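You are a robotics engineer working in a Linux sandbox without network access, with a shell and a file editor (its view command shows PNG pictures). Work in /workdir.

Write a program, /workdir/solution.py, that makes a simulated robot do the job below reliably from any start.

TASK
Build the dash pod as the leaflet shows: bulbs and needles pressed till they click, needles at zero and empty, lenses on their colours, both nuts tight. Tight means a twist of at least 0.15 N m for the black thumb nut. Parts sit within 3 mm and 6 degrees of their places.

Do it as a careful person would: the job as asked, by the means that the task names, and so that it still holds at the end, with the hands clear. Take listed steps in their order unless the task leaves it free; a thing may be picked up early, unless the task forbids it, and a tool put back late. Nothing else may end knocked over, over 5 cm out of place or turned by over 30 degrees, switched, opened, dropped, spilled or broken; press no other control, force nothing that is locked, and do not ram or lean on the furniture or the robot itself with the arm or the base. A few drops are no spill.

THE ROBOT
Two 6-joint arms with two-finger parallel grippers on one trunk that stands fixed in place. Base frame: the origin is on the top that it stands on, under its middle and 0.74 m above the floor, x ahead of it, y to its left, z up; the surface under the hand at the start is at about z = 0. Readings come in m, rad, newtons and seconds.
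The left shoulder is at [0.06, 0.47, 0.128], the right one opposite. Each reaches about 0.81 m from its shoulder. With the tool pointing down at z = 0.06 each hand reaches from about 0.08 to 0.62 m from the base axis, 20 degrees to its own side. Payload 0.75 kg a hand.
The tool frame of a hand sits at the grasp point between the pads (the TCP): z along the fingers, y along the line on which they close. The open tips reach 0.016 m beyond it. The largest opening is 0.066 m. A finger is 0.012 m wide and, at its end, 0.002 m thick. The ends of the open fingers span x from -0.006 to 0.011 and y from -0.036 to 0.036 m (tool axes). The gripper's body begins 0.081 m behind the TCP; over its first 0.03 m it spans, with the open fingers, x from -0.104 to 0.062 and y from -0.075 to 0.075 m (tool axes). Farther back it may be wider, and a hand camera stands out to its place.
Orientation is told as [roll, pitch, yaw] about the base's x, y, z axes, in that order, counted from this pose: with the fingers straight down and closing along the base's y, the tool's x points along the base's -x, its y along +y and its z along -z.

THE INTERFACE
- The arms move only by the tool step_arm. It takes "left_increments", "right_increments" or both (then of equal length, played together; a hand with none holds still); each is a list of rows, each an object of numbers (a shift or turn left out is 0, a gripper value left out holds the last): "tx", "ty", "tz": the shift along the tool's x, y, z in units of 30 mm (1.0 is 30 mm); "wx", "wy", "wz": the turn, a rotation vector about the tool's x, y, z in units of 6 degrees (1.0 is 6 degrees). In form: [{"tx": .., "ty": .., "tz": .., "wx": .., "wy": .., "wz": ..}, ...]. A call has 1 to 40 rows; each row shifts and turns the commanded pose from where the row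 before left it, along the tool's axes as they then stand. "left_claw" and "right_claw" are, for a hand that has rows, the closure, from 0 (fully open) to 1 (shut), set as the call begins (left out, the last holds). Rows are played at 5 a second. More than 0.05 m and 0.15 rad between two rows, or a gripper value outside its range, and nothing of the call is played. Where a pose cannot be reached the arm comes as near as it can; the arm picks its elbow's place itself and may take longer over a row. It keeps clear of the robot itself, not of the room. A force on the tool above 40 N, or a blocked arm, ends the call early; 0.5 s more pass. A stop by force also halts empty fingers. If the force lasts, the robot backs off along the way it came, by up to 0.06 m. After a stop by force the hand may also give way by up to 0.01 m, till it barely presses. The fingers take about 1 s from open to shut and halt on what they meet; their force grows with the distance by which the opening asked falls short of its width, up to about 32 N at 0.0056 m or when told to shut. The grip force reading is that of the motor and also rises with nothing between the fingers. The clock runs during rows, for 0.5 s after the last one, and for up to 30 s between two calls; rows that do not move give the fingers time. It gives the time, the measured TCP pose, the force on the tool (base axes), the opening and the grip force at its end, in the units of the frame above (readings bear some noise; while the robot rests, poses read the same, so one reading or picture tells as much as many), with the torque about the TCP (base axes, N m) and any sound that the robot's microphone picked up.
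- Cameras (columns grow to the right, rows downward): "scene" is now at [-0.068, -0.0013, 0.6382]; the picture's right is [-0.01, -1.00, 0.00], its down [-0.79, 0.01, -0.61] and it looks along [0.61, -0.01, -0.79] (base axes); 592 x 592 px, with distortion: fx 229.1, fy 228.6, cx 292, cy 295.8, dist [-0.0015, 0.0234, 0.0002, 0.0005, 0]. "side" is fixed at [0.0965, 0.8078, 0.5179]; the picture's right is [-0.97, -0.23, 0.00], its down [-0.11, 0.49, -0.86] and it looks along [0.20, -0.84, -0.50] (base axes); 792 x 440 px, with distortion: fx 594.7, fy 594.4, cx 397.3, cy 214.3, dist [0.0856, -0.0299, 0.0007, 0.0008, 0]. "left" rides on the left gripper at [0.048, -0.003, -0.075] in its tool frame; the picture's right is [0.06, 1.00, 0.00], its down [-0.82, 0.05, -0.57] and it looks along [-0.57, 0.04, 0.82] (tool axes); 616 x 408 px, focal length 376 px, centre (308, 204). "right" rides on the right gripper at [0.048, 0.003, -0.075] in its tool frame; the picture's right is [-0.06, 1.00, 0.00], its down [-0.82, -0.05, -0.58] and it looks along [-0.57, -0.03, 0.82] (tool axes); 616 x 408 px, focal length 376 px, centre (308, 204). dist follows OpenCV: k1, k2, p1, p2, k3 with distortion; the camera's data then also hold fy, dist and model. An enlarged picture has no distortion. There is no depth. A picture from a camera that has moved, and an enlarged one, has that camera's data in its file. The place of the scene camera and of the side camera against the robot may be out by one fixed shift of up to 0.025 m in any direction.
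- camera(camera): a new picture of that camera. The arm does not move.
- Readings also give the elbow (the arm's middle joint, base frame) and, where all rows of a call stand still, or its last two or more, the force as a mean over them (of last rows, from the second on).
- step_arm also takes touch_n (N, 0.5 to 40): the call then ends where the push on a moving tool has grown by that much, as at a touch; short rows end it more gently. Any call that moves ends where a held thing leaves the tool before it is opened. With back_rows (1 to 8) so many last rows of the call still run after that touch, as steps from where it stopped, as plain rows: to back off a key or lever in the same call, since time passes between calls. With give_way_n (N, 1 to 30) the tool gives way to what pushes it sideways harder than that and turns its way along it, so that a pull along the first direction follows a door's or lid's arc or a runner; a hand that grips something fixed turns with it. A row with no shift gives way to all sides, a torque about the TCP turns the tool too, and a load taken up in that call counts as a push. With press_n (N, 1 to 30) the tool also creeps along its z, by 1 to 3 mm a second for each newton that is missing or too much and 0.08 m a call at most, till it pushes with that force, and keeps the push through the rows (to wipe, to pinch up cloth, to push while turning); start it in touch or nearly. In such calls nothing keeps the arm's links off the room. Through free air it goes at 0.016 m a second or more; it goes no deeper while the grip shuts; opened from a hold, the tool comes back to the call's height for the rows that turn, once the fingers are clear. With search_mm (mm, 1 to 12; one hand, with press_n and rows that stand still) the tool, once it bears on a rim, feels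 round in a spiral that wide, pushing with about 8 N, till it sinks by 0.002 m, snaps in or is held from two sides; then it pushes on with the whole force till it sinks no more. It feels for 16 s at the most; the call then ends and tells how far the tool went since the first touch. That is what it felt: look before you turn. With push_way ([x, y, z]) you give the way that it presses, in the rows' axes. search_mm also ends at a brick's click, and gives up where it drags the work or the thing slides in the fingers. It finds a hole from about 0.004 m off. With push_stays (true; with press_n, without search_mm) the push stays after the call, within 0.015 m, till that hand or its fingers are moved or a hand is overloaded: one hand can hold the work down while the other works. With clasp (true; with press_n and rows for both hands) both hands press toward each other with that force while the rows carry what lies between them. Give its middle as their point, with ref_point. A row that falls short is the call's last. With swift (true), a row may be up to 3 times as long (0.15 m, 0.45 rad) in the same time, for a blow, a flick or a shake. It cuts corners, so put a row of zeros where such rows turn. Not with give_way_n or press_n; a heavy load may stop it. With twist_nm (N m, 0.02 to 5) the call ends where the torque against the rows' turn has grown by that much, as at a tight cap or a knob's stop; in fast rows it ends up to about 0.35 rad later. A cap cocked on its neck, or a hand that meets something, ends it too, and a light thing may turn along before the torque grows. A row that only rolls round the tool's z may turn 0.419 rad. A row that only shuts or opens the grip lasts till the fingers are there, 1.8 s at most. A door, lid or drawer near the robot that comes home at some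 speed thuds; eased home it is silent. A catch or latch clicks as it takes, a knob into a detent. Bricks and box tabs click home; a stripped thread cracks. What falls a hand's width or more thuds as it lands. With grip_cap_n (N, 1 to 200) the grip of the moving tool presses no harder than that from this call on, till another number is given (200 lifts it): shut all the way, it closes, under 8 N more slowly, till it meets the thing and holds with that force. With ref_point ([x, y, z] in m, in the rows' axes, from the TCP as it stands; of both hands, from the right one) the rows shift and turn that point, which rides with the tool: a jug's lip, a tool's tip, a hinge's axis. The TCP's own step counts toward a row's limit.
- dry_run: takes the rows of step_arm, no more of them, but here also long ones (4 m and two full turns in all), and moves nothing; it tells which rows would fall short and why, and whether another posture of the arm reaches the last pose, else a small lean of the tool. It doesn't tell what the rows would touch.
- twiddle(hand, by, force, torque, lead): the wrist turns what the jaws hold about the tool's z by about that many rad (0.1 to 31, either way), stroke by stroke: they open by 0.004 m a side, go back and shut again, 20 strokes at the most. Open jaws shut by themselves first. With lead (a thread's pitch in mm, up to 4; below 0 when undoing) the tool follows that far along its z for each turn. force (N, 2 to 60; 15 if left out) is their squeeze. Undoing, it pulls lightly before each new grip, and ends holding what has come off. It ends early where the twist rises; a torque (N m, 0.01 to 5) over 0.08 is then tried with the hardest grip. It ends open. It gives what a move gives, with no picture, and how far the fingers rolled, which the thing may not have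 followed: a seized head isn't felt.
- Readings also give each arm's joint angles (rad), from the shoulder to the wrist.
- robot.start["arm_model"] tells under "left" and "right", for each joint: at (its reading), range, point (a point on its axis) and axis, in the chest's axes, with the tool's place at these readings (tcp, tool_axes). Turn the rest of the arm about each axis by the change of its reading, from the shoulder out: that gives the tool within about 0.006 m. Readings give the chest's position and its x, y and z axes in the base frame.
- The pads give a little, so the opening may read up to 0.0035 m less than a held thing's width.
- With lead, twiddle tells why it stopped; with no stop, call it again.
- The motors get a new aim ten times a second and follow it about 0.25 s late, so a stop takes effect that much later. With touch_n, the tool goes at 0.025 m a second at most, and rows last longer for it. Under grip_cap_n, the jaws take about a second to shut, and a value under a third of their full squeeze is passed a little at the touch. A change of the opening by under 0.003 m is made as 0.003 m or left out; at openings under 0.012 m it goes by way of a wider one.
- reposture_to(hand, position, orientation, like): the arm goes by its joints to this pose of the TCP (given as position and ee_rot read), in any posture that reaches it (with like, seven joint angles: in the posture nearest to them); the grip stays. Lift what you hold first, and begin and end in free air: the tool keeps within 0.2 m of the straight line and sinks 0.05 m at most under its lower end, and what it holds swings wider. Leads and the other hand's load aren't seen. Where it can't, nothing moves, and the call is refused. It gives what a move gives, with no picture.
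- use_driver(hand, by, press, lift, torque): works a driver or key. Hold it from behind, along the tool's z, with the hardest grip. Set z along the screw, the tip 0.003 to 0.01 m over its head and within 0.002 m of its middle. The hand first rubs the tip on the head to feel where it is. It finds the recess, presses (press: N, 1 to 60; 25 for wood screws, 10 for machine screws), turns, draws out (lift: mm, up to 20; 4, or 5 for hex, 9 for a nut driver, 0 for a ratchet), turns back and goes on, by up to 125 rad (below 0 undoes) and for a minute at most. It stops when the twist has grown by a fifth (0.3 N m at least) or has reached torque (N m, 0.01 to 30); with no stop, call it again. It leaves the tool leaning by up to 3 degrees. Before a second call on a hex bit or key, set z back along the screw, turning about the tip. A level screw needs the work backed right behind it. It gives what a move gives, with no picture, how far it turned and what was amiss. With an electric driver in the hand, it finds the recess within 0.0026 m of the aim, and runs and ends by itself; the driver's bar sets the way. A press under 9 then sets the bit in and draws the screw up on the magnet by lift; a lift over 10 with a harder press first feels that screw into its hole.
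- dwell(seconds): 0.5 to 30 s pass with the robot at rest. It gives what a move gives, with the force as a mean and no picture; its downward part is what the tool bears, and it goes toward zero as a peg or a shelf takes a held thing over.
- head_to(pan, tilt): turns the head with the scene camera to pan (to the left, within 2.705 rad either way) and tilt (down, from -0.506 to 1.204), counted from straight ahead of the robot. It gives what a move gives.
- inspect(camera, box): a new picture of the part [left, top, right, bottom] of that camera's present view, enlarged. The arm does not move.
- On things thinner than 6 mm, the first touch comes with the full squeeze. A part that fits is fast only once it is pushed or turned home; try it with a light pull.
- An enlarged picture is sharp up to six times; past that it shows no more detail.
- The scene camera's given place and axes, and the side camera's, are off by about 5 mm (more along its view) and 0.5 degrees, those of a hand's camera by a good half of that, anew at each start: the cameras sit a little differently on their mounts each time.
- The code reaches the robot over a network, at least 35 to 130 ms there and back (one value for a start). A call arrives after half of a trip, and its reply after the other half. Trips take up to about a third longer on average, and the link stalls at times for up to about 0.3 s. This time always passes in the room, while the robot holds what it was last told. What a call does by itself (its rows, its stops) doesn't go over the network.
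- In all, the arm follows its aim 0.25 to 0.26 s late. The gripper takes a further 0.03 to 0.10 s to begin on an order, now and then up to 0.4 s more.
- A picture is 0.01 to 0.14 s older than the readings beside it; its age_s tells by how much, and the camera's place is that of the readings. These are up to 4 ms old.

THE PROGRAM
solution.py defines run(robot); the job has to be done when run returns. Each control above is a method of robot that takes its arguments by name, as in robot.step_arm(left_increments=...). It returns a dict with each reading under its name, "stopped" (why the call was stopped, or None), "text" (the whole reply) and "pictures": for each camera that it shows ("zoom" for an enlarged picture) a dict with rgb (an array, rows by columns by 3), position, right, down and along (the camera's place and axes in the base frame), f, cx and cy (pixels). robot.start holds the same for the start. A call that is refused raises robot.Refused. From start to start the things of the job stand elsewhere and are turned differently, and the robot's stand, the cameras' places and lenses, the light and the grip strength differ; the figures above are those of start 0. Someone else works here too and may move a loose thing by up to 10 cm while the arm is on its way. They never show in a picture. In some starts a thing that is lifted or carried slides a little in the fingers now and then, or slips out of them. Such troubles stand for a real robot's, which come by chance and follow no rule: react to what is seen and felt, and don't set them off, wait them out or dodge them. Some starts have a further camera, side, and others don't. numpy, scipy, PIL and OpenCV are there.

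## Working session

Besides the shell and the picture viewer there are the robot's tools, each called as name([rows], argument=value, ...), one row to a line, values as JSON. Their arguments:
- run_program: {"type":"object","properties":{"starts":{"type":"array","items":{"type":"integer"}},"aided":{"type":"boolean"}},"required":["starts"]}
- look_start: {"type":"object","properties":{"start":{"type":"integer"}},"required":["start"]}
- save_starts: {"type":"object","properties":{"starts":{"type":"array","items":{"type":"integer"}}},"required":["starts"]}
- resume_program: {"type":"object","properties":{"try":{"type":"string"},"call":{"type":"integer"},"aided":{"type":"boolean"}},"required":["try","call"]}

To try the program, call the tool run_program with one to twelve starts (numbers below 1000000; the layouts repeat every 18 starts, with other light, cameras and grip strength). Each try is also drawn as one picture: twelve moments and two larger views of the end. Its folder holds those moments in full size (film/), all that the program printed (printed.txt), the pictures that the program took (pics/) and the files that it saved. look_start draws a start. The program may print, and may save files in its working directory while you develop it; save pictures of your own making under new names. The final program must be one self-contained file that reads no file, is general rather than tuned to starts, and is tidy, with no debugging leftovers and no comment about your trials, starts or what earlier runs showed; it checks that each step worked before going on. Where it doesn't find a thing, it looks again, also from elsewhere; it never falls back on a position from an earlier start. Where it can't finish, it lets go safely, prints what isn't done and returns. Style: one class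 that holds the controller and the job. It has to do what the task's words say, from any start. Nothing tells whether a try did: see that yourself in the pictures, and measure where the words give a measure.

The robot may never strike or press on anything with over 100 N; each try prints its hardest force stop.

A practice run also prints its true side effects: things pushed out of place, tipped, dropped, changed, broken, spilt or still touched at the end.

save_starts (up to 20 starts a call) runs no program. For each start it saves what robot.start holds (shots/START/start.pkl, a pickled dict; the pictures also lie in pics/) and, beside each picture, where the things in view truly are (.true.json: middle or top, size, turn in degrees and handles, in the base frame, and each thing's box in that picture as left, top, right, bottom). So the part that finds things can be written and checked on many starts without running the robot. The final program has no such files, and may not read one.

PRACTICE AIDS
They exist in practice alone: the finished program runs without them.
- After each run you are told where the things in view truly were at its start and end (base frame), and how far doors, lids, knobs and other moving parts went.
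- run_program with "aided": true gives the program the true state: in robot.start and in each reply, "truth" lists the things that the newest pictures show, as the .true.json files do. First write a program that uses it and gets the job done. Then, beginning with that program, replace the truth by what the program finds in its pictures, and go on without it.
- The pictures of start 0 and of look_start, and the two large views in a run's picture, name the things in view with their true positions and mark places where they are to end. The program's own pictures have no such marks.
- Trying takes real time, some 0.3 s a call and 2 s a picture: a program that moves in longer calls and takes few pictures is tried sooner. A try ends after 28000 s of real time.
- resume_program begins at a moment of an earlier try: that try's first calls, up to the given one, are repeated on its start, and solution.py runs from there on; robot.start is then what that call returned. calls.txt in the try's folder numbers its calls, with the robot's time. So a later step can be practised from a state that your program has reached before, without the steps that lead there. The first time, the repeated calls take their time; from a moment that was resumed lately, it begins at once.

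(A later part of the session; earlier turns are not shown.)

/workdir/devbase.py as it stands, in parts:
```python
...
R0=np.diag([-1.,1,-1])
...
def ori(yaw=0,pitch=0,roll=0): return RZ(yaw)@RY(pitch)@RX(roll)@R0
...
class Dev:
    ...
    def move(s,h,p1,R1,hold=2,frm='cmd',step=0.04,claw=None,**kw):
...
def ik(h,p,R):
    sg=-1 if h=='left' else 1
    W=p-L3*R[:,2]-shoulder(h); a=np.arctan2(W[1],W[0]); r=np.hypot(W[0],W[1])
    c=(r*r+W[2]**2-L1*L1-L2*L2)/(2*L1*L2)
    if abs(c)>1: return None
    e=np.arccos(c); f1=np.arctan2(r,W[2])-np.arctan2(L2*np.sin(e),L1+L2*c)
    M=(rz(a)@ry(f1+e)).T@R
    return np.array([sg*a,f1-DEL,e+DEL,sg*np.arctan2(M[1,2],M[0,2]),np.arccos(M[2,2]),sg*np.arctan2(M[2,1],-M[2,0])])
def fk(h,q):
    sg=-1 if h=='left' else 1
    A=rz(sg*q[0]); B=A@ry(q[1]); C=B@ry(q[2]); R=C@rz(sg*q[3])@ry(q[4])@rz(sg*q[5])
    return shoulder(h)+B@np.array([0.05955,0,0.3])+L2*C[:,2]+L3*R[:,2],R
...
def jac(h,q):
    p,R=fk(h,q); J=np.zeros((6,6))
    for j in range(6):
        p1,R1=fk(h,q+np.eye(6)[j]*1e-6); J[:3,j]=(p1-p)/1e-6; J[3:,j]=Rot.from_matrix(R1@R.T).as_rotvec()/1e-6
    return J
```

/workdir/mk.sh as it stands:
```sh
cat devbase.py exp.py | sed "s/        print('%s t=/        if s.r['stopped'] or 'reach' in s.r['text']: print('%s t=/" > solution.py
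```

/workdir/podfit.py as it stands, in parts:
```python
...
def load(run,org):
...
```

```bash
cd /workdir && cat > ftfit.py <<'E'
from devbase import *
np.set_printoptions(precision=3,suppress=True,linewidth=200)
for st in (0,7):
  mv=pickle.load(open(f'runs/005_start{st}/mv.pkl','rb'))
  if st==0: print(mv[0].keys(), len(mv)); print(mv[0]['r'].keys())
  for h in ('left','right'):
    M=[m for m in mv if m['h']==h]
    D=np.array([m['qc']-m['qr'] for m in M]); 
    T=np.array([jac(h,m['qr']).T@np.r_[m['r'][h+'_ft_force'],m['r'][h+'_ft_torque']] for m in M])
    Q=np.array([m['qr'] for m in M])
    for j in range(6):
        A=np.c_[T[:,j],np.ones(len(T))]
        x=np.linalg.lstsq(A,D[:,j]*1e3,rcond=None)[0]; r=D[:,j]*1e3-A@x
        A2=np.c_[A,np.sin(Q[:,1]+DEL),np.sin(Q[:,1]+Q[:,2]),[fk(h,q)[1][:2,2]@np.array([np.cos(q[0]),np.sin(q[0])*(-1 if h=='left' else 1)]) for q in Q]]
        x2=np.linalg.lstsq(A2,D[:,j]*1e3,rcond=None)[0]; r2=D[:,j]*1e3-A2@x2
        print(st,h,j,'sdD %.1f'%(D[:,j].std()*1e3),x,'res %.2f'%r.std(),x2,'%.2f'%r2.std())
E
python3 ftfit.py
```

```text
dict_keys(['h', 'qb', 'qc', 'qr', 'r']) 105
dict_keys(['stopped', 'text', 'time', 'left_position', 'left_ee_rot', 'left_ft_force', 'left_mean force', 'left_ft_torque', 'left_width', 'left_grip_force', 'left_joint angles', 'left_elbow', 'right_position', 'right_ee_rot', 'right_ft_force', 'right_mean force', 'right_ft_torque', 'right_width', 'right_grip_force', 'right_joint angles', 'right_elbow', "left joints allow a turn about the tool's z of", 'chest position', 'chest axes', 'head pan, tilt', 'truth'])
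0 left 0 sdD 2.1 [0.002 0.794] res 2.10 [  0.013  13.986  -1.842 -11.869  -4.003] 2.04
0 left 1 sdD 11.5 [ 3.544 -8.724] res 11.07 [  3.925 -34.567  -7.332  32.18  -12.724] 10.74
0 left 2 sdD 9.2 [-1.066  1.199] res 8.73 [  -2.23   112.602    9.59  -113.234  -41.162] 6.38
0 left 3 sdD 4.2 [-10.754  -2.35 ] res 3.82 [ -7.406 -44.218   7.707  37.394   8.123] 3.40
0 left 4 sdD 6.0 [ 0.158 -2.202] res 6.01 [  1.11  -62.047 -12.258  66.021  13.354] 4.75
0 left 5 sdD 4.4 [10.397  0.343] res 4.36 [  5.725  21.413  -6.767 -17.454  -2.513] 4.02
0 right 0 sdD 2.4 [-0.138 -1.32 ] res 2.35 [ -0.168 -44.807  -0.872  44.518   0.353] 2.26
0 right 1 sdD 11.6 [  5.499 -11.604] res 9.83 [   6.199 -191.306   -7.269  186.821   -7.744] 9.24
0 right 2 sdD 9.3 [-1.207  4.762] res 8.59 [  -1.407  157.913   12.023 -158.963  -30.191] 6.62
0 right 3 sdD 3.9 [-4.87   2.474] res 3.80 [ -2.046  72.342   8.157 -75.666   0.865] 3.04
0 right 4 sdD 7.4 [ 0.01  -2.487] res 7.37 [  0.545 -34.953 -20.324  45.099  -1.606] 5.26
0 right 5 sdD 3.9 [-12.318   1.248] res 3.93 [-10.089   1.346  -4.221   3.715 -12.193] 3.61
7 left 0 sdD 3.1 [-0.869 -1.   ] res 3.01 [ -0.825  12.458   2.724 -15.072  -1.049] 2.91
7 left 1 sdD 11.8 [ 4.378 -8.73 ] res 11.15 [  5.313 -62.059 -11.527  64.296 -25.562] 9.93
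7 left 2 sdD 10.0 [-1.577 -0.091] res 8.98 [ -1.911  69.596   7.544 -73.893 -10.051] 8.62
7 left 3 sdD 4.6 [-4.762  1.215] res 4.54 [ -0.253 -24.581  11.343  18.959   8.107] 3.71
7 left 4 sdD 7.0 [ 0.831 -1.609] res 6.73 [  1.173  19.922 -14.432 -12.341 -11.378] 5.83
7 left 5 sdD 5.4 [-1.066 -0.888] res 5.40 [ 2.316  7.003 -4.114 -5.222 -4.057] 5.31
7 right 0 sdD 2.0 [ 0.37  -0.092] res 2.01 [ 0.327  2.789 -2.217 -1.204 -3.76 ] 1.92
7 right 1 sdD 11.6 [  5.089 -12.413] res 10.57 [   6.124 -167.647   -4.981  160.917  -11.386] 10.12
7 right 2 sdD 12.4 [-0.706  6.7  ] res 12.28 [  -1.013  169.049    9.614 -167.329  -25.682] 11.43
7 right 3 sdD 3.7 [-3.368  1.798] res 3.66 [ -5.349  71.853   7.403 -75.497   1.691] 2.98
7 right 4 sdD 8.1 [-0.416 -3.137] res 8.02 [  0.064 -97.662 -16.515 106.467  -8.941] 6.78
7 right 5 sdD 4.8 [-18.418   1.102] res 4.76 [-21.659  -0.09   -4.23    5.355 -15.32 ] 4.38
```

```bash
cd /workdir && cat > exp.py <<'E'
def run(robot):
    d=Dev(robot); h='left'
    def show(t,r):
        d.r=r; print(t,'t',r['time'],np.round(np.array(r[h+'_position'])*1e3,1),r[h+'_ee_rot'],'F',r[h+'_ft_force'],r.get(h+'_mean force'),r['stopped'],{k:v for k,v in r.items() if k not in K})
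    def dry():
        r=robot.dry_run(left_increments=[{'tx':0}]); print('DRY',r['text'][:700],list(r.keys()))
    d.move(h,np.array([0.26,0.07,0.06]),ori(-60),claw=1,hold=6); K=set(d.r); show('start',d.r); print(d.r['text']); dry()
    r=robot.dry_run(left_increments=[{'tx':-15}]); print(r['text'])
    up=lambda mm:robot.step_arm(left_increments=[{'tz':-mm/30}]+[{'tx':0}]*2)
    zero=lambda:robot.step_arm(left_increments=[{'tx':0}]*3)
    show('touch',robot.step_arm(left_increments=[{'tz':2/30}]*30,touch_n=4)); print(d.r['text'][:400])
    show('zero',zero()); show('up10',up(10)); show('up10',up(10)); show('down10',up(-10)); show('down5',up(-5))
    show('press',robot.step_arm(left_increments=[{'tx':0}]*10,press_n=10)); print(d.r['text'][:400])
    show('zero',zero()); show('up10',up(10)); show('up10',up(10)); show('down10',up(-10)); show('down5',up(-5))
    for i in range(10): show('down2',up(-2))
    show('down2',up(-6));show('down2',up(-6))
    for i in range(10): show('up4',up(4))
    show('search',robot.step_arm(left_increments=[{'tx':0}]*5,press_n=15,search_mm=3)); print(d.r['text'][:400])
    show('zero',zero()); show('up10',up(10)); show('up10',up(10))
E
sh mk.sh
```

```text
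(no output)
```

run_program(starts=[7])

```text
start 7: the program ran to its end; ended at 71 s after 41 calls; force stops 1, the hardest at 48 N; side effects: none; picture: runs/010_start7/film.png
truly, at the start (base frame, m): green lamp lens middle [0.424, 0.26, 0.027], turned -6.0 degrees; blue lamp lens middle [0.315, 0.15, 0.027], turned -90.0 degrees; red lamp lens middle [0.417, 0.334, 0.027], turned -154.0 degrees; orange lamp lens middle [0.314, 0.231, 0.027], turned 79.0 degrees; speedometer middle [0.41, 0.183, 0.027], turned -90.0 degrees; fuel gauge middle [0.292, 0.337, 0.027], turned -98.0 degrees; dash pod cover middle [0.411, -0.248, 0.034], turned -90.0 degrees; dash bulb middle [0.25, 0.295, 0.025], turned -90.0 degrees; dash bulb middle [0.25, 0.255, 0.025], turned -90.0 degrees; dash bulb middle [0.25, 0.215, 0.025], turned -90.0 degrees; dash bulb middle [0.227, 0.161, 0.018], turned 8.0 degrees; dash bulb middle [0.25, 0.135, 0.025], turned -90.0 degrees; long needle middle [0.251, -0.147, 0.017], turned -171.0 degrees; short needle middle [0.288, -0.247, 0.017], turned 139.0 degrees; black thumb nut middle [0.191, -0.266, 0.012], turned 88.0 degrees; black thumb nut middle [0.321, -0.339, 0.019], turned -111.0 degrees
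truly, at the end (base frame, m): green lamp lens middle [0.424, 0.26, 0.027], turned -6.0 degrees; blue lamp lens middle [0.315, 0.15, 0.027], turned -90.0 degrees; red lamp lens middle [0.417, 0.334, 0.027], turned -154.0 degrees; orange lamp lens middle [0.314, 0.231, 0.027], turned 79.0 degrees; speedometer middle [0.41, 0.183, 0.027], turned -90.0 degrees; fuel gauge middle [0.292, 0.337, 0.027], turned -97.0 degrees; dash pod cover middle [0.411, -0.248, 0.034], turned -90.0 degrees; dash bulb middle [0.25, 0.295, 0.025], turned -90.0 degrees; dash bulb middle [0.25, 0.255, 0.025], turned -90.0 degrees; dash bulb middle [0.25, 0.215, 0.025], turned -90.0 degrees; dash bulb middle [0.227, 0.161, 0.018], turned -42.0 degrees; dash bulb middle [0.25, 0.135, 0.025], turned -90.0 degrees; long needle middle [0.251, -0.147, 0.017], turned -171.0 degrees; short needle middle [0.288, -0.247, 0.017], turned 139.0 degrees; black thumb nut middle [0.191, -0.266, 0.012], turned 88.0 degrees; black thumb nut middle [0.321, -0.339, 0.019], turned -111.0 degrees
ardest at 48 N'}
up4 t 37.6 [267.1  57.2  29.7] [0.002, -0.075, -1.049] F [0.4, 1.1, 0.8] [-0.28, 0.47, 1.24] None {'stops so far': '1, the hardest at 48 N'}
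up4 t 38.7 [266.3  58.9  29.7] [0.003, -0.066, -1.049] F [0.2, 1.2, -2.1] [-0.52, 0.72, -0.93] None {'stops so far': '1, the hardest at 48 N'}
up4 t 39.9 [265.2  60.8  29.6] [0.003, -0.056, -1.049] F [0.9, -0.8, -3.3] [0.78, -0.65, -2.91] None {'stops so far': '1, the hardest at 48 N'}
up4 t 41.1 [264.4  62.5  29.5] [0.005, -0.046, -1.049] F [1.2, -2.0, -5.2] [1.28, -0.96, -5.2] None {'stops so far': '1, the hardest at 48 N'}
up4 t 42.2 [264.   63.5  33.1] [0.005, -0.046, -1.049] F [0.0, -0.7, -5.4] [0.74, -0.74, -5.45] None {'stops so far': '1, the hardest at 48 N'}
up4 t 43.4 [263.6  64.2  36.7] [0.005, -0.044, -1.049] F [0.7, -0.8, -5.6] [0.43, -0.91, -5.23] None {'stops so far': '1, the hardest at 48 N'}
up4 t 44.6 [263.5  64.1  40.7] [0.005, -0.044, -1.049] F [-0.2, 0.0, -5.1] [0.13, -0.56, -5.55] None {'stops so far': '1, the hardest at 48 N'}
up4 t 45.7 [263.3  64.5  44.9] [0.005, -0.044, -1.049] F [0.5, 0.7, -6.2] [-0.03, -0.14, -5.39] None {'stops so far': '1, the hardest at 48 N'}
up4 t 46.9 [263.4  65.3  48. ] [0.005, -0.042, -1.049] F [0.1, -0.8, -4.7] [-0.16, -0.18, -5.27] None {'stops so far': '1, the hardest at 48 N'}
up4 t 48.1 [263.6  64.5  52.1] [0.005, -0.042, -1.049] F [0.4, 0.0, -5.7] [0.3, -0.18, -5.33] None {'stops so far': '1, the hardest at 48 N'}
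search t 67.6 [266.5  56.1  29.8] [0.005, -0.091, -1.026] F [6.4, -8.5, 9.0] [1.14, -1.36, 9.51] None {'the left tool went since the first touch': [-0.0007, -0.0004, 0.0001], 'stops so far': '1, the hardest at 48 N'}
time: 67.6
left_position: [0.2665, 0.0561, 0.0298]
left_ee_rot: [0.005, -0.091, -1.026]
left_ft_force: [6.4, -8.5, 9.0]
left_mean force: [1.14, -1.36, 9.51]
left_ft_torque: [0.28, 0.08, -0.05]
left_width: 0.0
left_grip_force: 0.0
left_joint angles: [1.114, 0.442, 0.0, 1.634, -0.016, 0.976, 0.094]
left_elbow: [0.1398, 0.3069, 0.3738]
right_position: [0.3239, -0.1383, 0.2242]
right_ee_rot: [-0.013, 
zero t 68.8 [266.5  56.2  29.7] [0.005, -0.091, -1.026] F [7.4, -9.0, 9.8] [6.73, -8.96, 9.32] None {'stops so far': '1, the hardest at 48 N'}
up10 t 70.0 [260.8  59.6  29.6] [0.003, -0.068, -1.044] F [3.7, -5.1, 0.6] [4.72, -7.99, 0.67] None {'stops so far': '1, the hardest at 48 N'}
up10 t 71.1 [256.3  63.3  31.5] [0.005, -0.045, -1.049] F [1.9, -4.3, -5.0] [1.86, -4.35, -4.67] None {'stops so far': '1, the hardest at 48 N'}
```

```bash
cd /workdir && grep -v "^left_\|^right_\|^chest\|^head" runs/010_start7/printed.txt | sed "s/'stops so far': '1, the hardest at 48 N'//" | cut -c1-330 | head -62; head -c 1500 runs/010_start7/calls.txt
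```

```text
start t 3.6 [260.7  67.9  64.9] [0.005, -0.012, -1.042] F [0.3, -1.8, 4.2] [0.72, -1.68, 3.5] None {}
time: 3.6
left joints allow a turn about the tool's z of: [2.967, -2.967]
DRY every row is in reach ['stopped', 'text', 'every row is in reach', 'pictures']
left hand would fall short: row 1 (row 1: the arm is stretched; short by 0.306 m and 0.0 rad; no clear posture reaches the last pose from here)
touch t 8.4 [260.7  68.   29.1] [0.005, -0.014, -1.047] F [-0.1, 0.5, 3.4] None stopped in row 21 (left hand): the force on the tool changed by as much as was asked; the commanded pose now lies on the row's line, as far along as the tool got {'stopped in row 21 (left hand)': "the force on the tool changed by as much as was asked
time: 8.4
zero t 9.5 [260.7  68.   29.1] [0.005, -0.014, -1.047] F [-0.3, -0.1, 2.6] [-0.23, 0.45, 3.43] None {}
up10 t 10.7 [258.7  72.3  29.9] [0.007, 0.011, -1.047] F [0.3, 0.0, -5.0] [-0.3, 0.36, -5.54] None {}
up10 t 11.9 [258.9  72.1  38.9] [0.007, 0.012, -1.045] F [-0.2, 0.4, -6.3] [-0.22, -0.02, -5.17] None {}
down10 t 13.0 [260.9  68.3  38.8] [0.005, -0.009, -1.047] F [1.6, -2.1, 1.0] [1.11, -2.56, 0.31] None {}
down5 t 14.2 [261.6  66.4  38.4] [0.005, -0.021, -1.047] F [0.5, -2.6, 3.8] [1.43, -2.06, 2.53] None {}
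press t 16.8 [263.   64.   29.1] [0.004, -0.035, -1.047] F [-0.4, -0.7, 13.5] [0.35, -0.58, 10.53] None {}
time: 16.8
zero t 17.9 [263.   64.   29.1] [0.004, -0.035, -1.047] F [0.4, -1.1, 14.7] [0.1, -1.0, 14.21] None {}
up10 t 19.1 [261.7  66.3  29.1] [0.005, -0.021, -1.047] F [0.2, -0.6, -0.5] [-0.27, 0.01, 0.87] None {}
up10 t 20.3 [259.1  71.3  29.1] [0.007, 0.007, -1.047] F [-0.1, -1.2, -5.3] [-0.33, -0.41, -4.47] None {}
down10 t 21.5 [261.   67.6  29.3] [0.006, -0.014, -1.047] F [0.5, 0.2, 1.1] [0.01, -0.32, 1.14] None {}
down5 t 22.6 [261.6  66.6  29. ] [0.005, -0.019, -1.047] F [-1.1, 2.7, 7.7] [-1.39, 3.14, 8.63] None {}
down2 t 23.8 [262.   65.9  29. ] [0.004, -0.024, -1.047] F [-1.9, 1.1, 11.4] [-1.15, 2.03, 12.44] None {}
down2 t 25.0 [262.3  65.4  29. ] [0.004, -0.026, -1.047] F [-1.2, 2.4, 11.5] [-1.44, 2.95, 12.11] None {}
down2 t 26.1 [262.7  64.6  29.3] [0.004, -0.031, -1.047] F [1.2, -0.4, 15.9] [-0.71, 1.35, 16.44] None {}
down2 t 27.3 [263.3  63.4  29.2] [0.003, -0.037, -1.047] F [-1.0, 2.0, 16.0] [-0.46, 0.92, 16.36] None {}
down2 t 28.5 [263.4  63.3  29.1] [0.004, -0.038, -1.047] F [-2.2, 4.4, 20.2] [-2.51, 4.87, 19.12] None {}
down2 t 29.6 [263.6  62.2  29.2] [0.003, -0.044, -1.048] F [-1.7, 2.9, 19.6] [-1.37, 2.32, 21.11] None {}
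down2 t 30.8 [263.9  61.7  29.2] [0.003, -0.047, -1.047] F [-1.8, 4.2, 23.6] [-1.35, 3.66, 24.18] None {}
down2 t 32.0 [264.5  60.9  29.1] [0.004, -0.052, -1.049] F [-2.4, 3.3, 27.6] [-2.39, 4.73, 28.39] None {}
down2 t 33.1 [264.8  60.4  29.1] [0.004, -0.056, -1.049] F [-3.8, 6.3, 29.8] [-3.02, 6.6, 29.8] None {}
down2 t 34.3 [265.2  59.3  29.1] [0.003, -0.061, -1.049] F [-2.4, 5.3, 31.8] [-2.82, 5.09, 33.21] None {}
down2 t 35.2 [266.5  58.6  29.6] [0.003, -0.068, -1.049] F [0.6, -2.0, 2.9] None stopped in row 2 (left hand): the force on the tool passed its limit at 48 N (the readings are from after the stop); the commanded pose is now the measured one {, 'stopped in row 2 (left hand)': 'the force on the tool passed its limit at 48 N (the r
down2 t 36.4 [267.1  57.3  29.7] [0.002, -0.075, -1.049] F [0.0, 0.0, 6.1] [0.13, -0.02, 7.51] None {}
up4 t 37.6 [267.1  57.2  29.7] [0.002, -0.075, -1.049] F [0.4, 1.1, 0.8] [-0.28, 0.47, 1.24] None {}
up4 t 38.7 [266.3  58.9  29.7] [0.003, -0.066, -1.049] F [0.2, 1.2, -2.1] [-0.52, 0.72, -0.93] None {}
up4 t 39.9 [265.2  60.8  29.6] [0.003, -0.056, -1.049] F [0.9, -0.8, -3.3] [0.78, -0.65, -2.91] None {}
up4 t 41.1 [264.4  62.5  29.5] [0.005, -0.046, -1.049] F [1.2, -2.0, -5.2] [1.28, -0.96, -5.2] None {}
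up4 t 42.2 [264.   63.5  33.1] [0.005, -0.046, -1.049] F [0.0, -0.7, -5.4] [0.74, -0.74, -5.45] None {}
up4 t 43.4 [263.6  64.2  36.7] [0.005, -0.044, -1.049] F [0.7, -0.8, -5.6] [0.43, -0.91, -5.23] None {}
up4 t 44.6 [263.5  64.1  40.7] [0.005, -0.044, -1.049] F [-0.2, 0.0, -5.1] [0.13, -0.56, -5.55] None {}
up4 t 45.7 [263.3  64.5  44.9] [0.005, -0.044, -1.049] F [0.5, 0.7, -6.2] [-0.03, -0.14, -5.39] None {}
up4 t 46.9 [263.4  65.3  48. ] [0.005, -0.042, -1.049] F [0.1, -0.8, -4.7] [-0.16, -0.18, -5.27] None {}
up4 t 48.1 [263.6  64.5  52.1] [0.005, -0.042, -1.049] F [0.4, 0.0, -5.7] [0.3, -0.18, -5.33] None {}
search t 67.6 [266.5  56.1  29.8] [0.005, -0.091, -1.026] F [6.4, -8.5, 9.0] [1.14, -1.36, 9.51] None {'the left tool went since the first touch': [-0.0007, -0.0004, 0.0001], }
time: 67.6
zero t 68.8 [266.5  56.2  29.7] [0.005, -0.091, -1.026] F [7.4, -9.0, 9.8] [6.73, -8.96, 9.32] None {}
up10 t 70.0 [260.8  59.6  29.6] [0.003, -0.068, -1.044] F [3.7, -5.1, 0.6] [4.72, -7.99, 0.67] None {}
up10 t 71.1 [256.3  63.3  31.5] [0.005, -0.045, -1.049] F [1.9, -4.3, -5.0] [1.86, -4.35, -4.67] None {}
1 3.6 s step_arm
2 3.6 s dry_run
3 3.7 s dry_run
4 8.4 s step_arm
5 9.5 s step_arm
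6 10.7 s step_arm
7 11.9 s step_arm
8 13.0 s step_arm
9 14.2 s step_arm
10 16.8 s step_arm
11 17.9 s step_arm
12 19.1 s step_arm
13 20.3 s step_arm
14 21.5 s step_arm
15 22.6 s step_arm
16 23.8 s step_arm
17 25.0 s step_arm
18 26.1 s step_arm
19 27.3 s step_arm
20 28.5 s step_arm
21 29.6 s step_arm
22 30.8 s step_arm
23 32.0 s step_arm
24 33.1 s step_arm
25 34.3 s step_arm
26 35.2 s step_arm
27 36.4 s step_arm
28 37.6 s step_arm
29 38.7 s step_arm
30 39.9 s step_arm
31 41.1 s step_arm
32 42.2 s step_arm
33 43.4 s step_arm
34 44.6 s step_arm
35 45.7 s step_arm
36 46.9 s step_arm
37 48.1 s step_arm
38 67.6 s step_arm
39 68.8 s step_arm
40 70.0 s step_arm
41 71.1 s step_arm
```

```bash
cd /workdir && cat > t.py <<'E'
from devbase import *
np.set_printoptions(precision=3,suppress=True,linewidth=200)
h='left'
def Q(p,e): return ik(h,np.array(p)*1e-3,Rot.from_euler('xyz',e).as_matrix()@R0)
qa=Q([262.,65.9,29.],[0.004,-0.024,-1.047]); qb=Q([265.2,59.3,29.1],[0.003,-0.061,-1.049])
ca=ik(h,np.array([.26,.07,.022]),ori(-60)); cb=ik(h,np.array([.26,.07,.004]),ori(-60))
dF=np.array([-2.82,5.09,33.21])-[-1.15,2.03,12.44]
tau=jac(h,qa)[:3].T@dF; d=(cb-qb)-(ca-qa)
print(tau,d*1e3,-tau/d)
mv=pickle.load(open('runs/005_start7/mv.pkl','rb'))
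for m in [m for m in mv if m['h']==h][:40]: print(((m['qr']-m['qb'])*1e3).round(),((m['qc']-m['qr'])*1e3).round(1),m['qr'][1:3].round(2))
E
python3 t.py
```

```text
[ 0.057 -9.038 -4.37   0.005  0.597  0.   ] [-0.693 30.417 16.285  1.608 -9.708  0.342] [ 81.868 297.151 268.339  -3.114  61.511  -0.   ]
[-517. -691.  816.    4. -150. -512.] [-14.4   2.1   4.9  -4.    2.1 -16.4] [-0.52  2.08]
[  634.  1163. -1227.   114.    37.   701.] [ -4.   -1.2  11.5   1.5 -10.3  -5.3] [0.64 0.85]
[  -82.  -363.   717.    39.  -644. -1374.] [ -2.8 -17.3   8.3   5.2 -10.8  -6.1] [0.28 1.57]
[ 16.  -8.   3. -51.  -7. -10.] [  0.7 -17.6  -0.3   0.8  -5.6  -0.8] [0.27 1.57]
[-12.  -0. -22.  51.  38. -51.] [ -0.8   2.9 -15.2  -4.5   7.    6.3] [0.27 1.55]
[  78. -221.  339. -187. -240.  275.] [  4.2 -15.3   4.5  -2.7  -2.    7.2] [0.05 1.89]
[  168.   736. -1200.  -386.   954. -1183.] [  2.1  10.9 -20.3  -2.3   7.4  -3.4] [0.78 0.69]
[ -7.  17. -48.  12.  15. -13.] [-3.2  3.4 -9.4  9.6  2.6 -5.1] [0.8  0.64]
[ 13.   1.  37. -11. -22.   0.] [  0.1 -21.1   0.8   1.2  -3.1  -2.2] [0.8  0.68]
[-439. -534.  689.  631. -375.  163.] [ -1.9 -21.8  11.5   3.7  -6.1  -2.3] [0.27 1.37]
[ 228.  163. -252. -278.   66. -269.] [-2.6 -3.6  7.1  2.5 -6.9 -7.2] [0.43 1.12]
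[-12. -10.  49.  19. -50. -20.] [ -3.5 -23.7  12.7   3.3  -8.2  -6.9] [0.42 1.17]
[-17.  -2.  25.  26. -32.  -5.] [ -3.2 -23.   12.2   6.4  -8.3  -5. ] [0.42 1.19]
[ 207.  201. -319. -141.  342. 2119.] [ 1.2  1.7 -1.1  7.2 -0.2  9. ] [0.62 0.87]
[ -60.    1.  110.   69. -187.  328.] [ -4.6 -10.6   4.9   7.6  -5.9   0.3] [0.62 0.98]
[  3. -11.  52.  -1. -37.  24.] [ -0.  -28.5  15.3   4.7 -12.9  -2.1] [0.61 1.03]
[  0. -29.  53.   7. -46. -14.] [  0.1 -22.9   5.7   1.3  -6.3  -4. ] [0.58 1.09]
[ -67. -328.  590.   50. -597. -965.] [ -5.1 -14.6   4.    6.7  -3.9  -8.3] [0.25 1.68]
[ -26.  130. -300.   66.  415.   27.] [-0.9  5.9 -8.8  1.2  0.6  1.1] [0.38 1.38]
[-14.  14. -14.   1.   0. -11.] [-1.7  4.2 -6.2  2.9 -3.2 -1.2] [0.4  1.36]
[ -0.   8.   2. -12. -13. -15.] [ 3.9  4.3  1.4 -1.8  0.2 -1.5] [0.41 1.37]
[ 136.  -83.  108. -242. -117.  -41.] [ -2.7 -20.4   4.9   1.   -5.1  -6.2] [0.32 1.47]
[  29.  370. -756.   33.  656.  647.] [ -2.4   6.9 -10.5   5.7   5.3   0.4] [0.69 0.72]
[  -9.   76. -141.   33.   51.   -3.] [ -3.7 -12.2  21.5   5.9 -14.9  -2.3] [0.77 0.58]
[  87. -434.  842.  -58. -631.  753.] [ -0.9 -18.    5.1   0.9  -8.3  -0.3] [0.33 1.42]
[-294.  268. -418.  423.  371. -760.] [ -0.5  13.7 -24.4   3.1  10.3   1.3] [0.6 1. ]
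[ -0.   9. -22.   4.  14.  -8.] [ -0.1   5.8 -14.4   0.6   3.   -2.7] [0.61 0.98]
[  5.  -0.   8.   3. -31.   2.] [ 3.3 -7.  -5.3 -0.7  0.4  3.7] [0.61 0.99]
[ 236. -353.  739. -579. -722.  168.] [  0.2 -15.5   4.1  -2.1  -5.6   1.6] [0.26 1.73]
[ -494.    67.  -191.   919.   336. -1842.] [-1.7  4.1 -8.6 -3.1  5.7  0.8] [0.33 1.54]
[  4.  -4.  20.  -4. -23.   7.] [  3.1 -15.4   1.2  -3.6  -2.5   1.7] [0.32 1.56]
[ 11. -14.  31.  26. -31. -15.] [  1.7 -17.    2.5   2.2  -0.4  -2.9] [0.31 1.59]
[ 353.  -64.  116. -636. -309. 1580.] [ -1.    6.4 -12.    4.7   6.2  -5. ] [0.24 1.7 ]
[-188.  348. -908.  353. 1040.  -57.] [  0.6   8.2 -17.    3.7  12.3   3.2] [0.59 0.79]
[ -1.   1.   2.   3.   8. -13.] [ 1.8  5.4 -3.1 -2.5  4.   2.2] [0.59 0.8 ]
[ 15.   1.   6. -12.   1.  28.] [-0.5 -1.5 12.5 -0.3 -3.3  0.3] [0.59 0.8 ]
[  -70.    57.     4.   -83.  -173. -2004.] [-1.1  6.4  3.8 -1.4 -3.4 -1.2] [0.65 0.81]
[  90. -343.  819.   58. -812.  745.] [ -0.8 -23.3   9.5   0.8  -5.   -1.7] [0.31 1.63]
[  0.  -5.  23.  17. -30. -25.] [ -2.6 -20.1  10.5  11.   -8.3 -10.6] [0.3  1.65]
[ -0. -12.  20. -21. -23.   7.] [ -2.5 -18.3   5.7  -5.5  -4.3   6.6] [0.29 1.67]
```

```bash
mkdir -p /workdir/src && cd /workdir && cat > src/10_geom.py <<'E'
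"""Builds the dash pod: five bulbs, four lenses, two gauges, two needles, the cover and two nuts.

Lengths are in mm. Poses are 4 x 4 matrices in the bench frame, whose origin lies on the table
under the middle of the board. Both arms and all cameras are tied to that frame by fitting the
edges of the board and the pod to their pictures.
"""
from types import SimpleNamespace as Record

import cv2
import numpy as np
from scipy.spatial.transform import Rotation

cv2.setNumThreads(1)


# ---------------------------------------------------------------- geometry

def shift(x=0.0, y=0.0, z=0.0):
    x, y, z = np.broadcast_arrays(x, y, z)
    pose = np.tile(np.eye(4), x.shape + (1, 1))
    pose[..., :3, 3] = np.stack([x, y, z], -1)
    return pose


def spin(axis, angle):
    """Turn about the axis 'x', 'y' or 'z' by an angle (or an array of angles) in radians."""
    i, j = {'x': (1, 2), 'y': (2, 0), 'z': (0, 1)}[axis]
    pose = np.tile(np.eye(4), np.shape(angle) + (1, 1))
    pose[..., i, i] = pose[..., j, j] = np.cos(angle)
    pose[..., j, i] = np.sin(angle)
    pose[..., i, j] = -np.sin(angle)
    return pose


def frame(rotation, position):
    pose = np.eye(4)
    pose[:3, :3], pose[:3, 3] = rotation, position
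    return pose


def inverse(pose):
    return np.linalg.inv(pose)


def carry(pose, points):
    """Points (n x 3) given in the frame of a pose, or of many poses, in the outer frame."""
    return points @ np.swapaxes(pose[..., :3, :3], -1, -2) + pose[..., None, :3, 3]


def nudge(pose, step):
    """Shifts a pose by step[:3] and turns it about its own origin by step[3:], in outer axes."""
    return frame(Rotation.from_rotvec(step[3:]).as_matrix() @ pose[:3, :3], pose[:3, 3] + step[:3])


def gap(start, end):
    """The step that nudges one pose into another."""
    turn = end[..., :3, :3] @ np.swapaxes(start[..., :3, :3], -1, -2)
    return np.concatenate([end[..., :3, 3] - start[..., :3, 3], Rotation.from_matrix(turn).as_rotvec()], -1)


def unit(vector):
    return vector / (np.linalg.norm(vector, axis=-1, keepdims=True) + 1e-12)


def wrap(angle):
    return (angle + np.pi) % (2 * np.pi) - np.pi


# ---------------------------------------------------------------- the arms

DOWN = np.diag([-1.0, 1.0, -1.0, 1.0])
UPPER_ARM, ELBOW_BEND = np.hypot(59.55, 300.0), np.arctan2(59.55, 300.0)
FOREARM, HAND = 300.0, 199.7
JOINT_LOW = np.array([-3.05, -1.81, 0.45, -3.05, -1.83, -3.05])
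JOINT_HIGH = np.array([3.05, 1.22, 3.1, 3.05, 2.19, 3.05])


def links(side, q):
    """Frames of the six joints and the tool in the base frame; side is 1 (left) or -1 (right)."""
    q = np.moveaxis(q, -1, 0)
    waist = shift(60.0, 470.0 * side, 128.0) @ spin('z', -side * q[0])
    shoulder = waist @ spin('y', q[1])
    elbow = shoulder @ shift(59.55, 0.0, 300.0) @ spin('y', q[2])
    forearm = elbow @ shift(z=FOREARM) @ spin('z', -side * q[3])
    wrist = forearm @ spin('y', q[4])
    roll = wrist @ spin('z', -side * q[5])
    return waist, shoulder, elbow, forearm, wrist, roll, roll @ shift(z=HAND)


def forward(side, q):
    return links(side, q)[-1]


def backward(side, tool, bend):
    """Joint angles for tool poses, with the wrist bent the way of `bend`; NaN where out of reach."""
    x, y, z = np.moveaxis(tool[..., :3, 3] - HAND * tool[..., :3, 2] - (60.0, 470.0 * side, 128.0), -1, 0)
    heading, reach = np.arctan2(y, x), np.hypot(x, y)
    cosine = (reach ** 2 + z ** 2 - UPPER_ARM ** 2 - FOREARM ** 2) / (2 * UPPER_ARM * FOREARM)
    elbow = np.arccos(np.where(np.abs(cosine) < 1, cosine, np.nan))
    lift = np.arctan2(reach, z) - np.arctan2(FOREARM * np.sin(elbow), UPPER_ARM + FOREARM * cosine)
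    rest = np.swapaxes(spin('z', heading) @ spin('y', lift + elbow), -1, -2) @ tool
    return np.stack([-side * heading, lift - ELBOW_BEND, elbow + ELBOW_BEND,
                     -side * np.arctan2(bend * rest[..., 1, 2], bend * rest[..., 0, 2]),
                     bend * np.arccos(np.clip(rest[..., 2, 2], -1, 1)),
                     -side * np.arctan2(bend * rest[..., 2, 1], -bend * rest[..., 2, 0])], -1)


def jacobian(side, q):
    """Tool step (mm, rad) for each radian of each joint."""
    *joints, tool = links(side, q)
    axes = [joint[..., :3, 1] if i in (1, 2, 4) else -side * joint[..., :3, 2] for i, joint in enumerate(joints)]
    return np.stack([np.concatenate([np.cross(axis, tool[..., :3, 3] - joint[..., :3, 3]), axis], -1)
                     for axis, joint in zip(axes, joints)], -1)


E
cat > ident.py <<'E'
import pickle,time
class Id:
    def __init__(s,rb,h):
        s.rb=rb; s.h=h; s.side=1 if h=='left' else -1; s.log=[]; s.read(rb.start); s.aim=s.T.copy()
    def read(s,r):
        s.r=r; h=s.h
        s.T=frame(Rotation.from_euler('xyz',r[h+'_ee_rot']).as_matrix(),np.array(r[h+'_position'])*1e3)@DOWN
        q=np.delete(r[h+'_joint angles'],2); W=np.array([1,1,1,100,100,100.])
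        J=jacobian(s.side,q)*W[:,None]; s.q=q+np.linalg.solve(J.T@J+np.eye(6)*1e4,J.T@(gap(forward(s.side,q),s.T)*W)); s.qrep=q
    def play(s,qs,tag,**kw):
        rows=[]
        for q in qs:
            d=gap(np.eye(4),inverse(s.aim)@forward(s.side,q)); d=np.r_[d[:3].round(1),d[3:].round(3)]
            s.aim=s.aim@nudge(np.eye(4),d); rows.append(dict(zip(('tx','ty','tz','wx','wy','wz'),map(float,np.r_[d[:3]/30,d[3:]/np.radians(6)]))))
        q0=s.q; s.read(s.rb.step_arm(**{s.h+'_increments':rows},**kw)); s.qc=backward(s.side,s.aim,np.sign(qs[-1][4]))
        s.log.append(dict(tag=tag,q0=q0,q=s.q,qrep=s.qrep,qc=s.qc,t=s.r['time'],F=s.r[s.h+'_ft_force'],stop=s.r['stopped']))
    def rep(s,q):
        T=forward(s.side,q); t=s.r['time']; t0=time.time(); q0=s.q
        r=s.rb.reposture_to(hand=s.h,position=[float(x) for x in T[:3,3]/1e3],orientation=[float(x) for x in Rotation.from_matrix((T@DOWN)[:3,:3]).as_euler('xyz')],like=[float(x) for x in np.insert(q,2,0)])
        s.read(r); s.aim=T; s.qc=q
        print('rep %.1f s real %.1f'%(r['time']-t,time.time()-t0),(q-q0).round(2),((q-s.q)*1e3).round(1),{k:v for k,v in r.items() if not k.startswith(('left_','right_','chest','head','text','pictures','time'))})
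def run(robot):
    o=Id(robot,'right'); o.rep(backward(-1,shift(220,-600,200)@spin('z',-.6)@DOWN,1))
    a=Id(robot,'left')
    for k,(p,yaw,lean,bend) in enumerate([((320,-20,120),-1.0,0,1),((250,250,120),-1.0,0,1),((330,-90,130),-1.1,-.7,1),((200,300,130),-0.9,-.7,-1)]):
        q=backward(1,shift(*p)@spin('z',yaw)@spin('y',lean)@DOWN,bend); a.rep(q)
        a.play([q],'hold'); a.play([q]*5,'hold')
        for size in (.03,-.03,-.01,-.004,.01,.004,.002,-.05,.05):
            s=np.sign(size); q1=a.q+size+s*np.array([3,12,10,3,4,3])*1e-3+np.array([0,-7,0,0,0,0])*1e-3
            a.play([q1-s*np.array([0,8,8,0,0,0])*1e-3]*(1)+[q1]*2 if abs(size)<.02 else [(a.qc+q1)/2,q1-s*np.array([0,8,8,0,0,0])*1e-3,q1,q1],'step%d'%k); a.play([q1]*3,'hold')
    pickle.dump(a.log,open('log.pkl','wb'))
E
cat src/10_geom.py ident.py > solution.py
```

```text
(no output)
```

run_program(starts=[7,22])

```text
start 7: the program crashed; ended at 78 s after 63 calls; force stops 0; side effects: none; picture: runs/011_start7/film.png
truly, at the start (base frame, m): green lamp lens middle [0.424, 0.26, 0.027], turned -6.0 degrees; blue lamp lens middle [0.315, 0.15, 0.027], turned -90.0 degrees; red lamp lens middle [0.417, 0.334, 0.027], turned -154.0 degrees; orange lamp lens middle [0.314, 0.231, 0.027], turned 79.0 degrees; speedometer middle [0.41, 0.183, 0.027], turned -90.0 degrees; fuel gauge middle [0.292, 0.337, 0.027], turned -98.0 degrees; dash pod cover middle [0.411, -0.248, 0.034], turned -90.0 degrees; dash bulb middle [0.25, 0.295, 0.025], turned -90.0 degrees; dash bulb middle [0.25, 0.255, 0.025], turned -90.0 degrees; dash bulb middle [0.25, 0.215, 0.025], turned -90.0 degrees; dash bulb middle [0.227, 0.161, 0.018], turned 8.0 degrees; dash bulb middle [0.25, 0.135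, 0.025], turned -90.0 degrees; long needle middle [0.251, -0.147, 0.017], turned -171.0 degrees; short needle middle [0.288, -0.247, 0.017], turned 139.0 degrees; black thumb nut middle [0.191, -0.266, 0.012], turned 88.0 degrees; black thumb nut middle [0.321, -0.339, 0.019], turned -111.0 degrees
truly, at the end (base frame, m): green lamp lens middle [0.424, 0.261, 0.027], turned -6.0 degrees; blue lamp lens middle [0.315, 0.151, 0.027], turned -90.0 degrees; red lamp lens middle [0.417, 0.335, 0.027], turned -154.0 degrees; orange lamp lens middle [0.314, 0.232, 0.027], turned 79.0 degrees; speedometer middle [0.41, 0.184, 0.027], turned -90.0 degrees; fuel gauge middle [0.291, 0.352, 0.023], turned -97.0 degrees; dash pod cover middle [0.411, -0.247, 0.034], turned -90.0 degrees; dash bulb middle [0.25, 0.296, 0.025], turned -90.0 degrees; dash bulb middle [0.25, 0.256, 0.025], turned -90.0 degrees; dash bulb middle [0.25, 0.216, 0.025], turned -90.0 degrees; dash bulb middle [0.224, 0.164, 0.018], turned 138.0 degrees; dash bulb middle [0.25, 0.136, 0.025], turned -90.0 degrees; long needle middle [0.251, -0.147, 0.017], turned -171.0 degrees; short needle middle [0.288, -0.246, 0.017], turned 139.0 degrees; black thumb nut middle [0.191, -0.266, 0.012], turned 88.0 degrees; black thumb nut middle [0.321, -0.338, 0.019], turned -111.0 degrees
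rep 2.6 s real 1.2 [-1.58 -0.74  0.87  0.   -0.14 -0.98] [-1.9 -9.7 -2.9  0.3  0.2 -2.1] {'stopped': None}
rep 4.0 s real 0.7 [ 0.2   0.63 -0.57  0.   -0.08 -0.8 ] [ -0.2  -6.1 -19.3  -0.5  -1.6  -6.6] {'stopped': None}
rep 2.2 s real 1.9 [-0.21 -1.04  1.34  0.01 -0.45 -0.2 ] [ -3.5 -16.5  -2.3  -0.4  -1.4  -7. ] {'stopped': None}
rep 1.8 s real 0.7 [ 0.24  0.6  -0.87 -0.03 -0.58  0.17] [ -0.5  -8.7 -12.6   2.7 -13.7  -0.2] {'stopped': None}
Traceback (most recent call last):
  File "solution.py", line 145, in run
    a.play([q1-s*np.array([0,8,8,0,0,0])*1e-3]*(1)+[q1]*2 if abs(size)<.02 else [(a.qc+q1)/2,q1-s*np.array([0,8,8,0,0,0])*1e-3,q1,q1],'step%d'%k); a.play([q1]*3,'hold')
    ~~~~~~^^^^^^^^^^^^^^^^^^^^^^^^^^^^^^^^^^^^^^^^^^^^^^^^^^^^^^^^^^^^^^^^^^^^^^^^^^^^^^^^^^^^^^^^^^^^^^^^^^^^^^^^^^^^^^^^^^^^^^^^^^^^^^^^^^^^^^^
  File "solution.py", line 130, in play
    q0=s.q; s.read(s.rb.step_arm(**{s.h+'_increments':rows},**kw)); s.qc=backward(s.side,s.aim,np.sign(qs[-1][4]))
                   ~~~~~~~~~~~~~^^^^^^^^^^^^^^^^^^^^^^^^^^^^^^^^^
Refused: row 1 steps farther than a row can; nothing moved

start 22: the program crashed; ended at 81 s after 63 calls; force stops 0; side effects: dp housing is still touched; picture: runs/011_start22/film.png
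truly, at the start (base frame, m): green lamp lens middle [0.33, 0.313, 0.027], turned 5.0 degrees; blue lamp lens middle [0.315, 0.2, 0.027], turned -90.0 degrees; red lamp lens middle [0.368, 0.413, 0.01], turned 1.0 degrees; orange lamp lens middle [0.315, 0.252, 0.027], turned -90.0 degrees; speedometer middle [0.41, 0.233, 0.027], turned -90.0 degrees; fuel gauge middle [0.448, 0.31, 0.027], turned 88.0 degrees; dash pod cover middle [0.411, -0.198, 0.034], turned -90.0 degrees; dash bulb middle [0.249, 0.383, 0.018], turned 1.0 degrees; dash bulb middle [0.219, 0.318, 0.018], turned 15.0 degrees; dash bulb middle [0.278, 0.248, 0.018], turned -123.0 degrees; dash bulb middle [0.214, 0.267, 0.018], turned 51.0 degrees; dash bulb middle [0.213, 0.181, 0.018], turned -2.0 degrees; long needle middle [0.249, -0.124, 0.017], turned -90.0 degrees; short needle middle [0.286, -0.166, 0.017], turned -89.0 degrees; black thumb nut middle [0.259, -0.282, 0.019], turned 44.0 degrees; black thumb nut middle [0.305, -0.299, 0.019], turned -36.0 degrees
truly, at the end (base frame, m): green lamp lens middle [0.334, 0.306, 0.027], turned 6.0 degrees; blue lamp lens middle [0.322, 0.192, 0.027], turned -89.0 degrees; red lamp lens middle [0.368, 0.413, 0.01], turned 1.0 degrees; orange lamp lens middle [0.321, 0.244, 0.027], turned -89.0 degrees; speedometer middle [0.416, 0.228, 0.027], turned -88.0 degrees; fuel gauge middle [0.452, 0.306, 0.027], turned 89.0 degrees; dash pod cover middle [0.428, -0.203, 0.034], turned -89.0 degrees; dash bulb middle [0.251, 0.373, 0.018], turned -161.0 degrees; dash bulb middle [0.223, 0.308, 0.018], turned 32.0 degrees; dash bulb middle [0.283, 0.247, 0.018], turned 100.0 degrees; dash bulb middle [0.221, 0.26, 0.018], turned 70.0 degrees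; dash bulb middle [0.22, 0.171, 0.018], turned -167.0 degrees; long needle middle [0.265, -0.133, 0.017], turned -89.0 degrees; short needle middle [0.302, -0.174, 0.017], turned -88.0 degrees; black thumb nut middle [0.278, -0.291, 0.019], turned 46.0 degrees; black thumb nut middle [0.325, -0.307, 0.019], turned -35.0 degrees
rep 2.6 s real 1.1 [-1.6  -0.82  0.98  0.   -0.18 -0.99] [ -4.  -11.5  -0.5   1.8  -4.1  -4.2] {'stopped': None}
rep 4.1 s real 0.6 [ 0.19  0.61 -0.66 -0.    0.03 -0.8 ] [ -1.9  -5.7 -18.7   0.6   1.2  -6.4] {'stopped': None}
rep 2.4 s real 1.4 [-0.2  -1.04  1.38  0.   -0.47 -0.23] [ -2.4 -19.9   1.4  -2.6  -3.2   1. ] {'stopped': None}
rep 1.7 s real 0.7 [ 0.27  0.61 -0.87 -0.03 -0.58  0.19] [  1.7  -7.  -16.3  -7.4  -7.1   7.6] {'stopped': None}
Traceback (most recent call last):
  File "solution.py", line 145, in run
    a.play([q1-s*np.array([0,8,8,0,0,0])*1e-3]*(1)+[q1]*2 if abs(size)<.02 else [(a.qc+q1)/2,q1-s*np.array([0,8,8,0,0,0])*1e-3,q1,q1],'step%d'%k); a.play([q1]*3,'hold')
    ~~~~~~^^^^^^^^^^^^^^^^^^^^^^^^^^^^^^^^^^^^^^^^^^^^^^^^^^^^^^^^^^^^^^^^^^^^^^^^^^^^^^^^^^^^^^^^^^^^^^^^^^^^^^^^^^^^^^^^^^^^^^^^^^^^^^^^^^^^^^^
  File "solution.py", line 130, in play
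    q0=s.q; s.read(s.rb.step_arm(**{s.h+'_increments':rows},**kw)); s.qc=backward(s.side,s.aim,np.sign(qs[-1][4]))
                   ~~~~~~~~~~~~~^^^^^^^^^^^^^^^^^^^^^^^^^^^^^^^^^
Refused: row 1 steps farther than a row can; nothing moved
```

```bash
cd /workdir && python3 - <<'E'
s=open('ident.py').read()
i=s.index('def run(robot)')
s=s[:i]+'''def run(robot):
    o=Id(robot,'right'); o.rep(backward(-1,shift(220,-600,200)@spin('z',-.6)@DOWN,1))
    a=Id(robot,'left'); sg=np.array([1,1,-1,1,1,1])
    for k,(p,yaw,lean,bend) in enumerate([((300,10,150),-1.0,0,1),((250,250,150),-1.0,0,1),((330,-90,170),-1.1,-.7,1),((200,300,170),-0.9,-.7,-1)]):
        q=backward(1,shift(*p)@spin('z',yaw)@spin('y',lean)@DOWN,bend); a.rep(q)
        a.play([q],'hold'); a.play([q]*5,'hold')
        for size in (.03,-.03,-.01,-.004,.01,.004,.002,-.04,.04):
            s=np.sign(size)*sg; q1=a.q+abs(size)*s+s*np.array([3,12,10,3,4,3])*1e-3+np.array([0,-7,0,0,0,0])*1e-3
            a.play([q1-s*np.array([0,8,0,0,0,0])*1e-3]*(1)+[q1]*2 if abs(size)<.02 else [(a.qc+q1)/2,q1-s*np.array([0,8,0,0,0,0])*1e-3,q1,q1],'step%d'%k); a.play([q1]*3,'hold')
    pickle.dump(a.log,open('log.pkl','wb'))
'''
open('ident.py','w').write(s)
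E
cat src/10_geom.py ident.py > solution.py
cat > t.py <<'E'
import pickle,sys,numpy as np
np.set_printoptions(precision=1,suppress=True,linewidth=200,sign=' ',floatmode='fixed',formatter={'float':lambda x:'%5.1f'%x})
L=pickle.load(open(sys.argv[1]+'/log.pkl','rb'))
for a,b in zip(L[::2],L[1::2]): print(a['tag'],(a['q']-a['q0'])*1e3,'lead',(a['qc']-a['q'])*1e3,'then',(b['qc']-b['q'])*1e3,b['q'][1:3].round(2).tolist())
E
```

```text
(no output)
```

run_program(starts=[22])

```text
start 22: the program ran to its end; ended at 112 s after 85 calls; force stops 0; side effects: none; picture: runs/012_start22/film.png
truly, at the start (base frame, m): green lamp lens middle [0.33, 0.313, 0.027], turned 5.0 degrees; blue lamp lens middle [0.315, 0.2, 0.027], turned -90.0 degrees; red lamp lens middle [0.368, 0.413, 0.01], turned 1.0 degrees; orange lamp lens middle [0.315, 0.252, 0.027], turned -90.0 degrees; speedometer middle [0.41, 0.233, 0.027], turned -90.0 degrees; fuel gauge middle [0.448, 0.31, 0.027], turned 88.0 degrees; dash pod cover middle [0.411, -0.198, 0.034], turned -90.0 degrees; dash bulb middle [0.249, 0.383, 0.018], turned 1.0 degrees; dash bulb middle [0.219, 0.318, 0.018], turned 15.0 degrees; dash bulb middle [0.278, 0.248, 0.018], turned -123.0 degrees; dash bulb middle [0.214, 0.267, 0.018], turned 51.0 degrees; dash bulb middle [0.213, 0.181, 0.018], turned -2.0 degrees; long needle middle [0.249, -0.124, 0.017], turned -90.0 degrees; short needle middle [0.286, -0.166, 0.017], turned -89.0 degrees; black thumb nut middle [0.259, -0.282, 0.019], turned 44.0 degrees; black thumb nut middle [0.305, -0.299, 0.019], turned -36.0 degrees
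truly, at the end (base frame, m): green lamp lens middle [0.33, 0.313, 0.027], turned 5.0 degrees; blue lamp lens middle [0.315, 0.2, 0.027], turned -90.0 degrees; red lamp lens middle [0.368, 0.413, 0.01], turned 1.0 degrees; orange lamp lens middle [0.315, 0.252, 0.027], turned -90.0 degrees; speedometer middle [0.41, 0.233, 0.027], turned -90.0 degrees; fuel gauge middle [0.448, 0.31, 0.027], turned 88.0 degrees; dash pod cover middle [0.411, -0.198, 0.034], turned -90.0 degrees; dash bulb middle [0.249, 0.383, 0.018], turned 1.0 degrees; dash bulb middle [0.219, 0.318, 0.018], turned 15.0 degrees; dash bulb middle [0.278, 0.248, 0.018], turned -123.0 degrees; dash bulb middle [0.214, 0.267, 0.018], turned 51.0 degrees; dash bulb middle [0.213, 0.181, 0.018], turned -2.0 degrees; long needle middle [0.249, -0.124, 0.017], turned -90.0 degrees; short needle middle [0.286, -0.166, 0.017], turned -89.0 degrees; black thumb nut middle [0.259, -0.282, 0.019], turned 44.0 degrees; black thumb nut middle [0.305, -0.299, 0.019], turned -36.0 degrees
rep 2.6 s real 1.3 [-1.6  -0.82  0.98  0.   -0.18 -0.99] [ -4.  -11.5  -0.5   1.8  -4.1  -4.2] {'stopped': None}
rep 4.0 s real 0.7 [ 0.2   0.42 -0.41 -0.   -0.03 -0.79] [ -0.1  -3.2 -21.3  -2.   -0.7  -4.6] {'stopped': None}
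rep 2.0 s real 1.2 [-0.22 -0.92  1.06 -0.01 -0.35 -0.22] [ -2.1 -21.3   4.1  -2.1  -6.   -1.6] {'stopped': None}
rep 1.8 s real 0.8 [ 0.26  0.62 -0.88 -0.03 -0.57  0.19] [  1.2  -8.7 -14.5  -3.3 -11.4   7. ] {'stopped': None}
rep 4.3 s real 1.8 [-0.26 -1.56  1.34 -3.09 -1.55  3.06] [ 24.   -8.1  -2.1 -57.5  -0.4  39.8] {'stopped': None}
```

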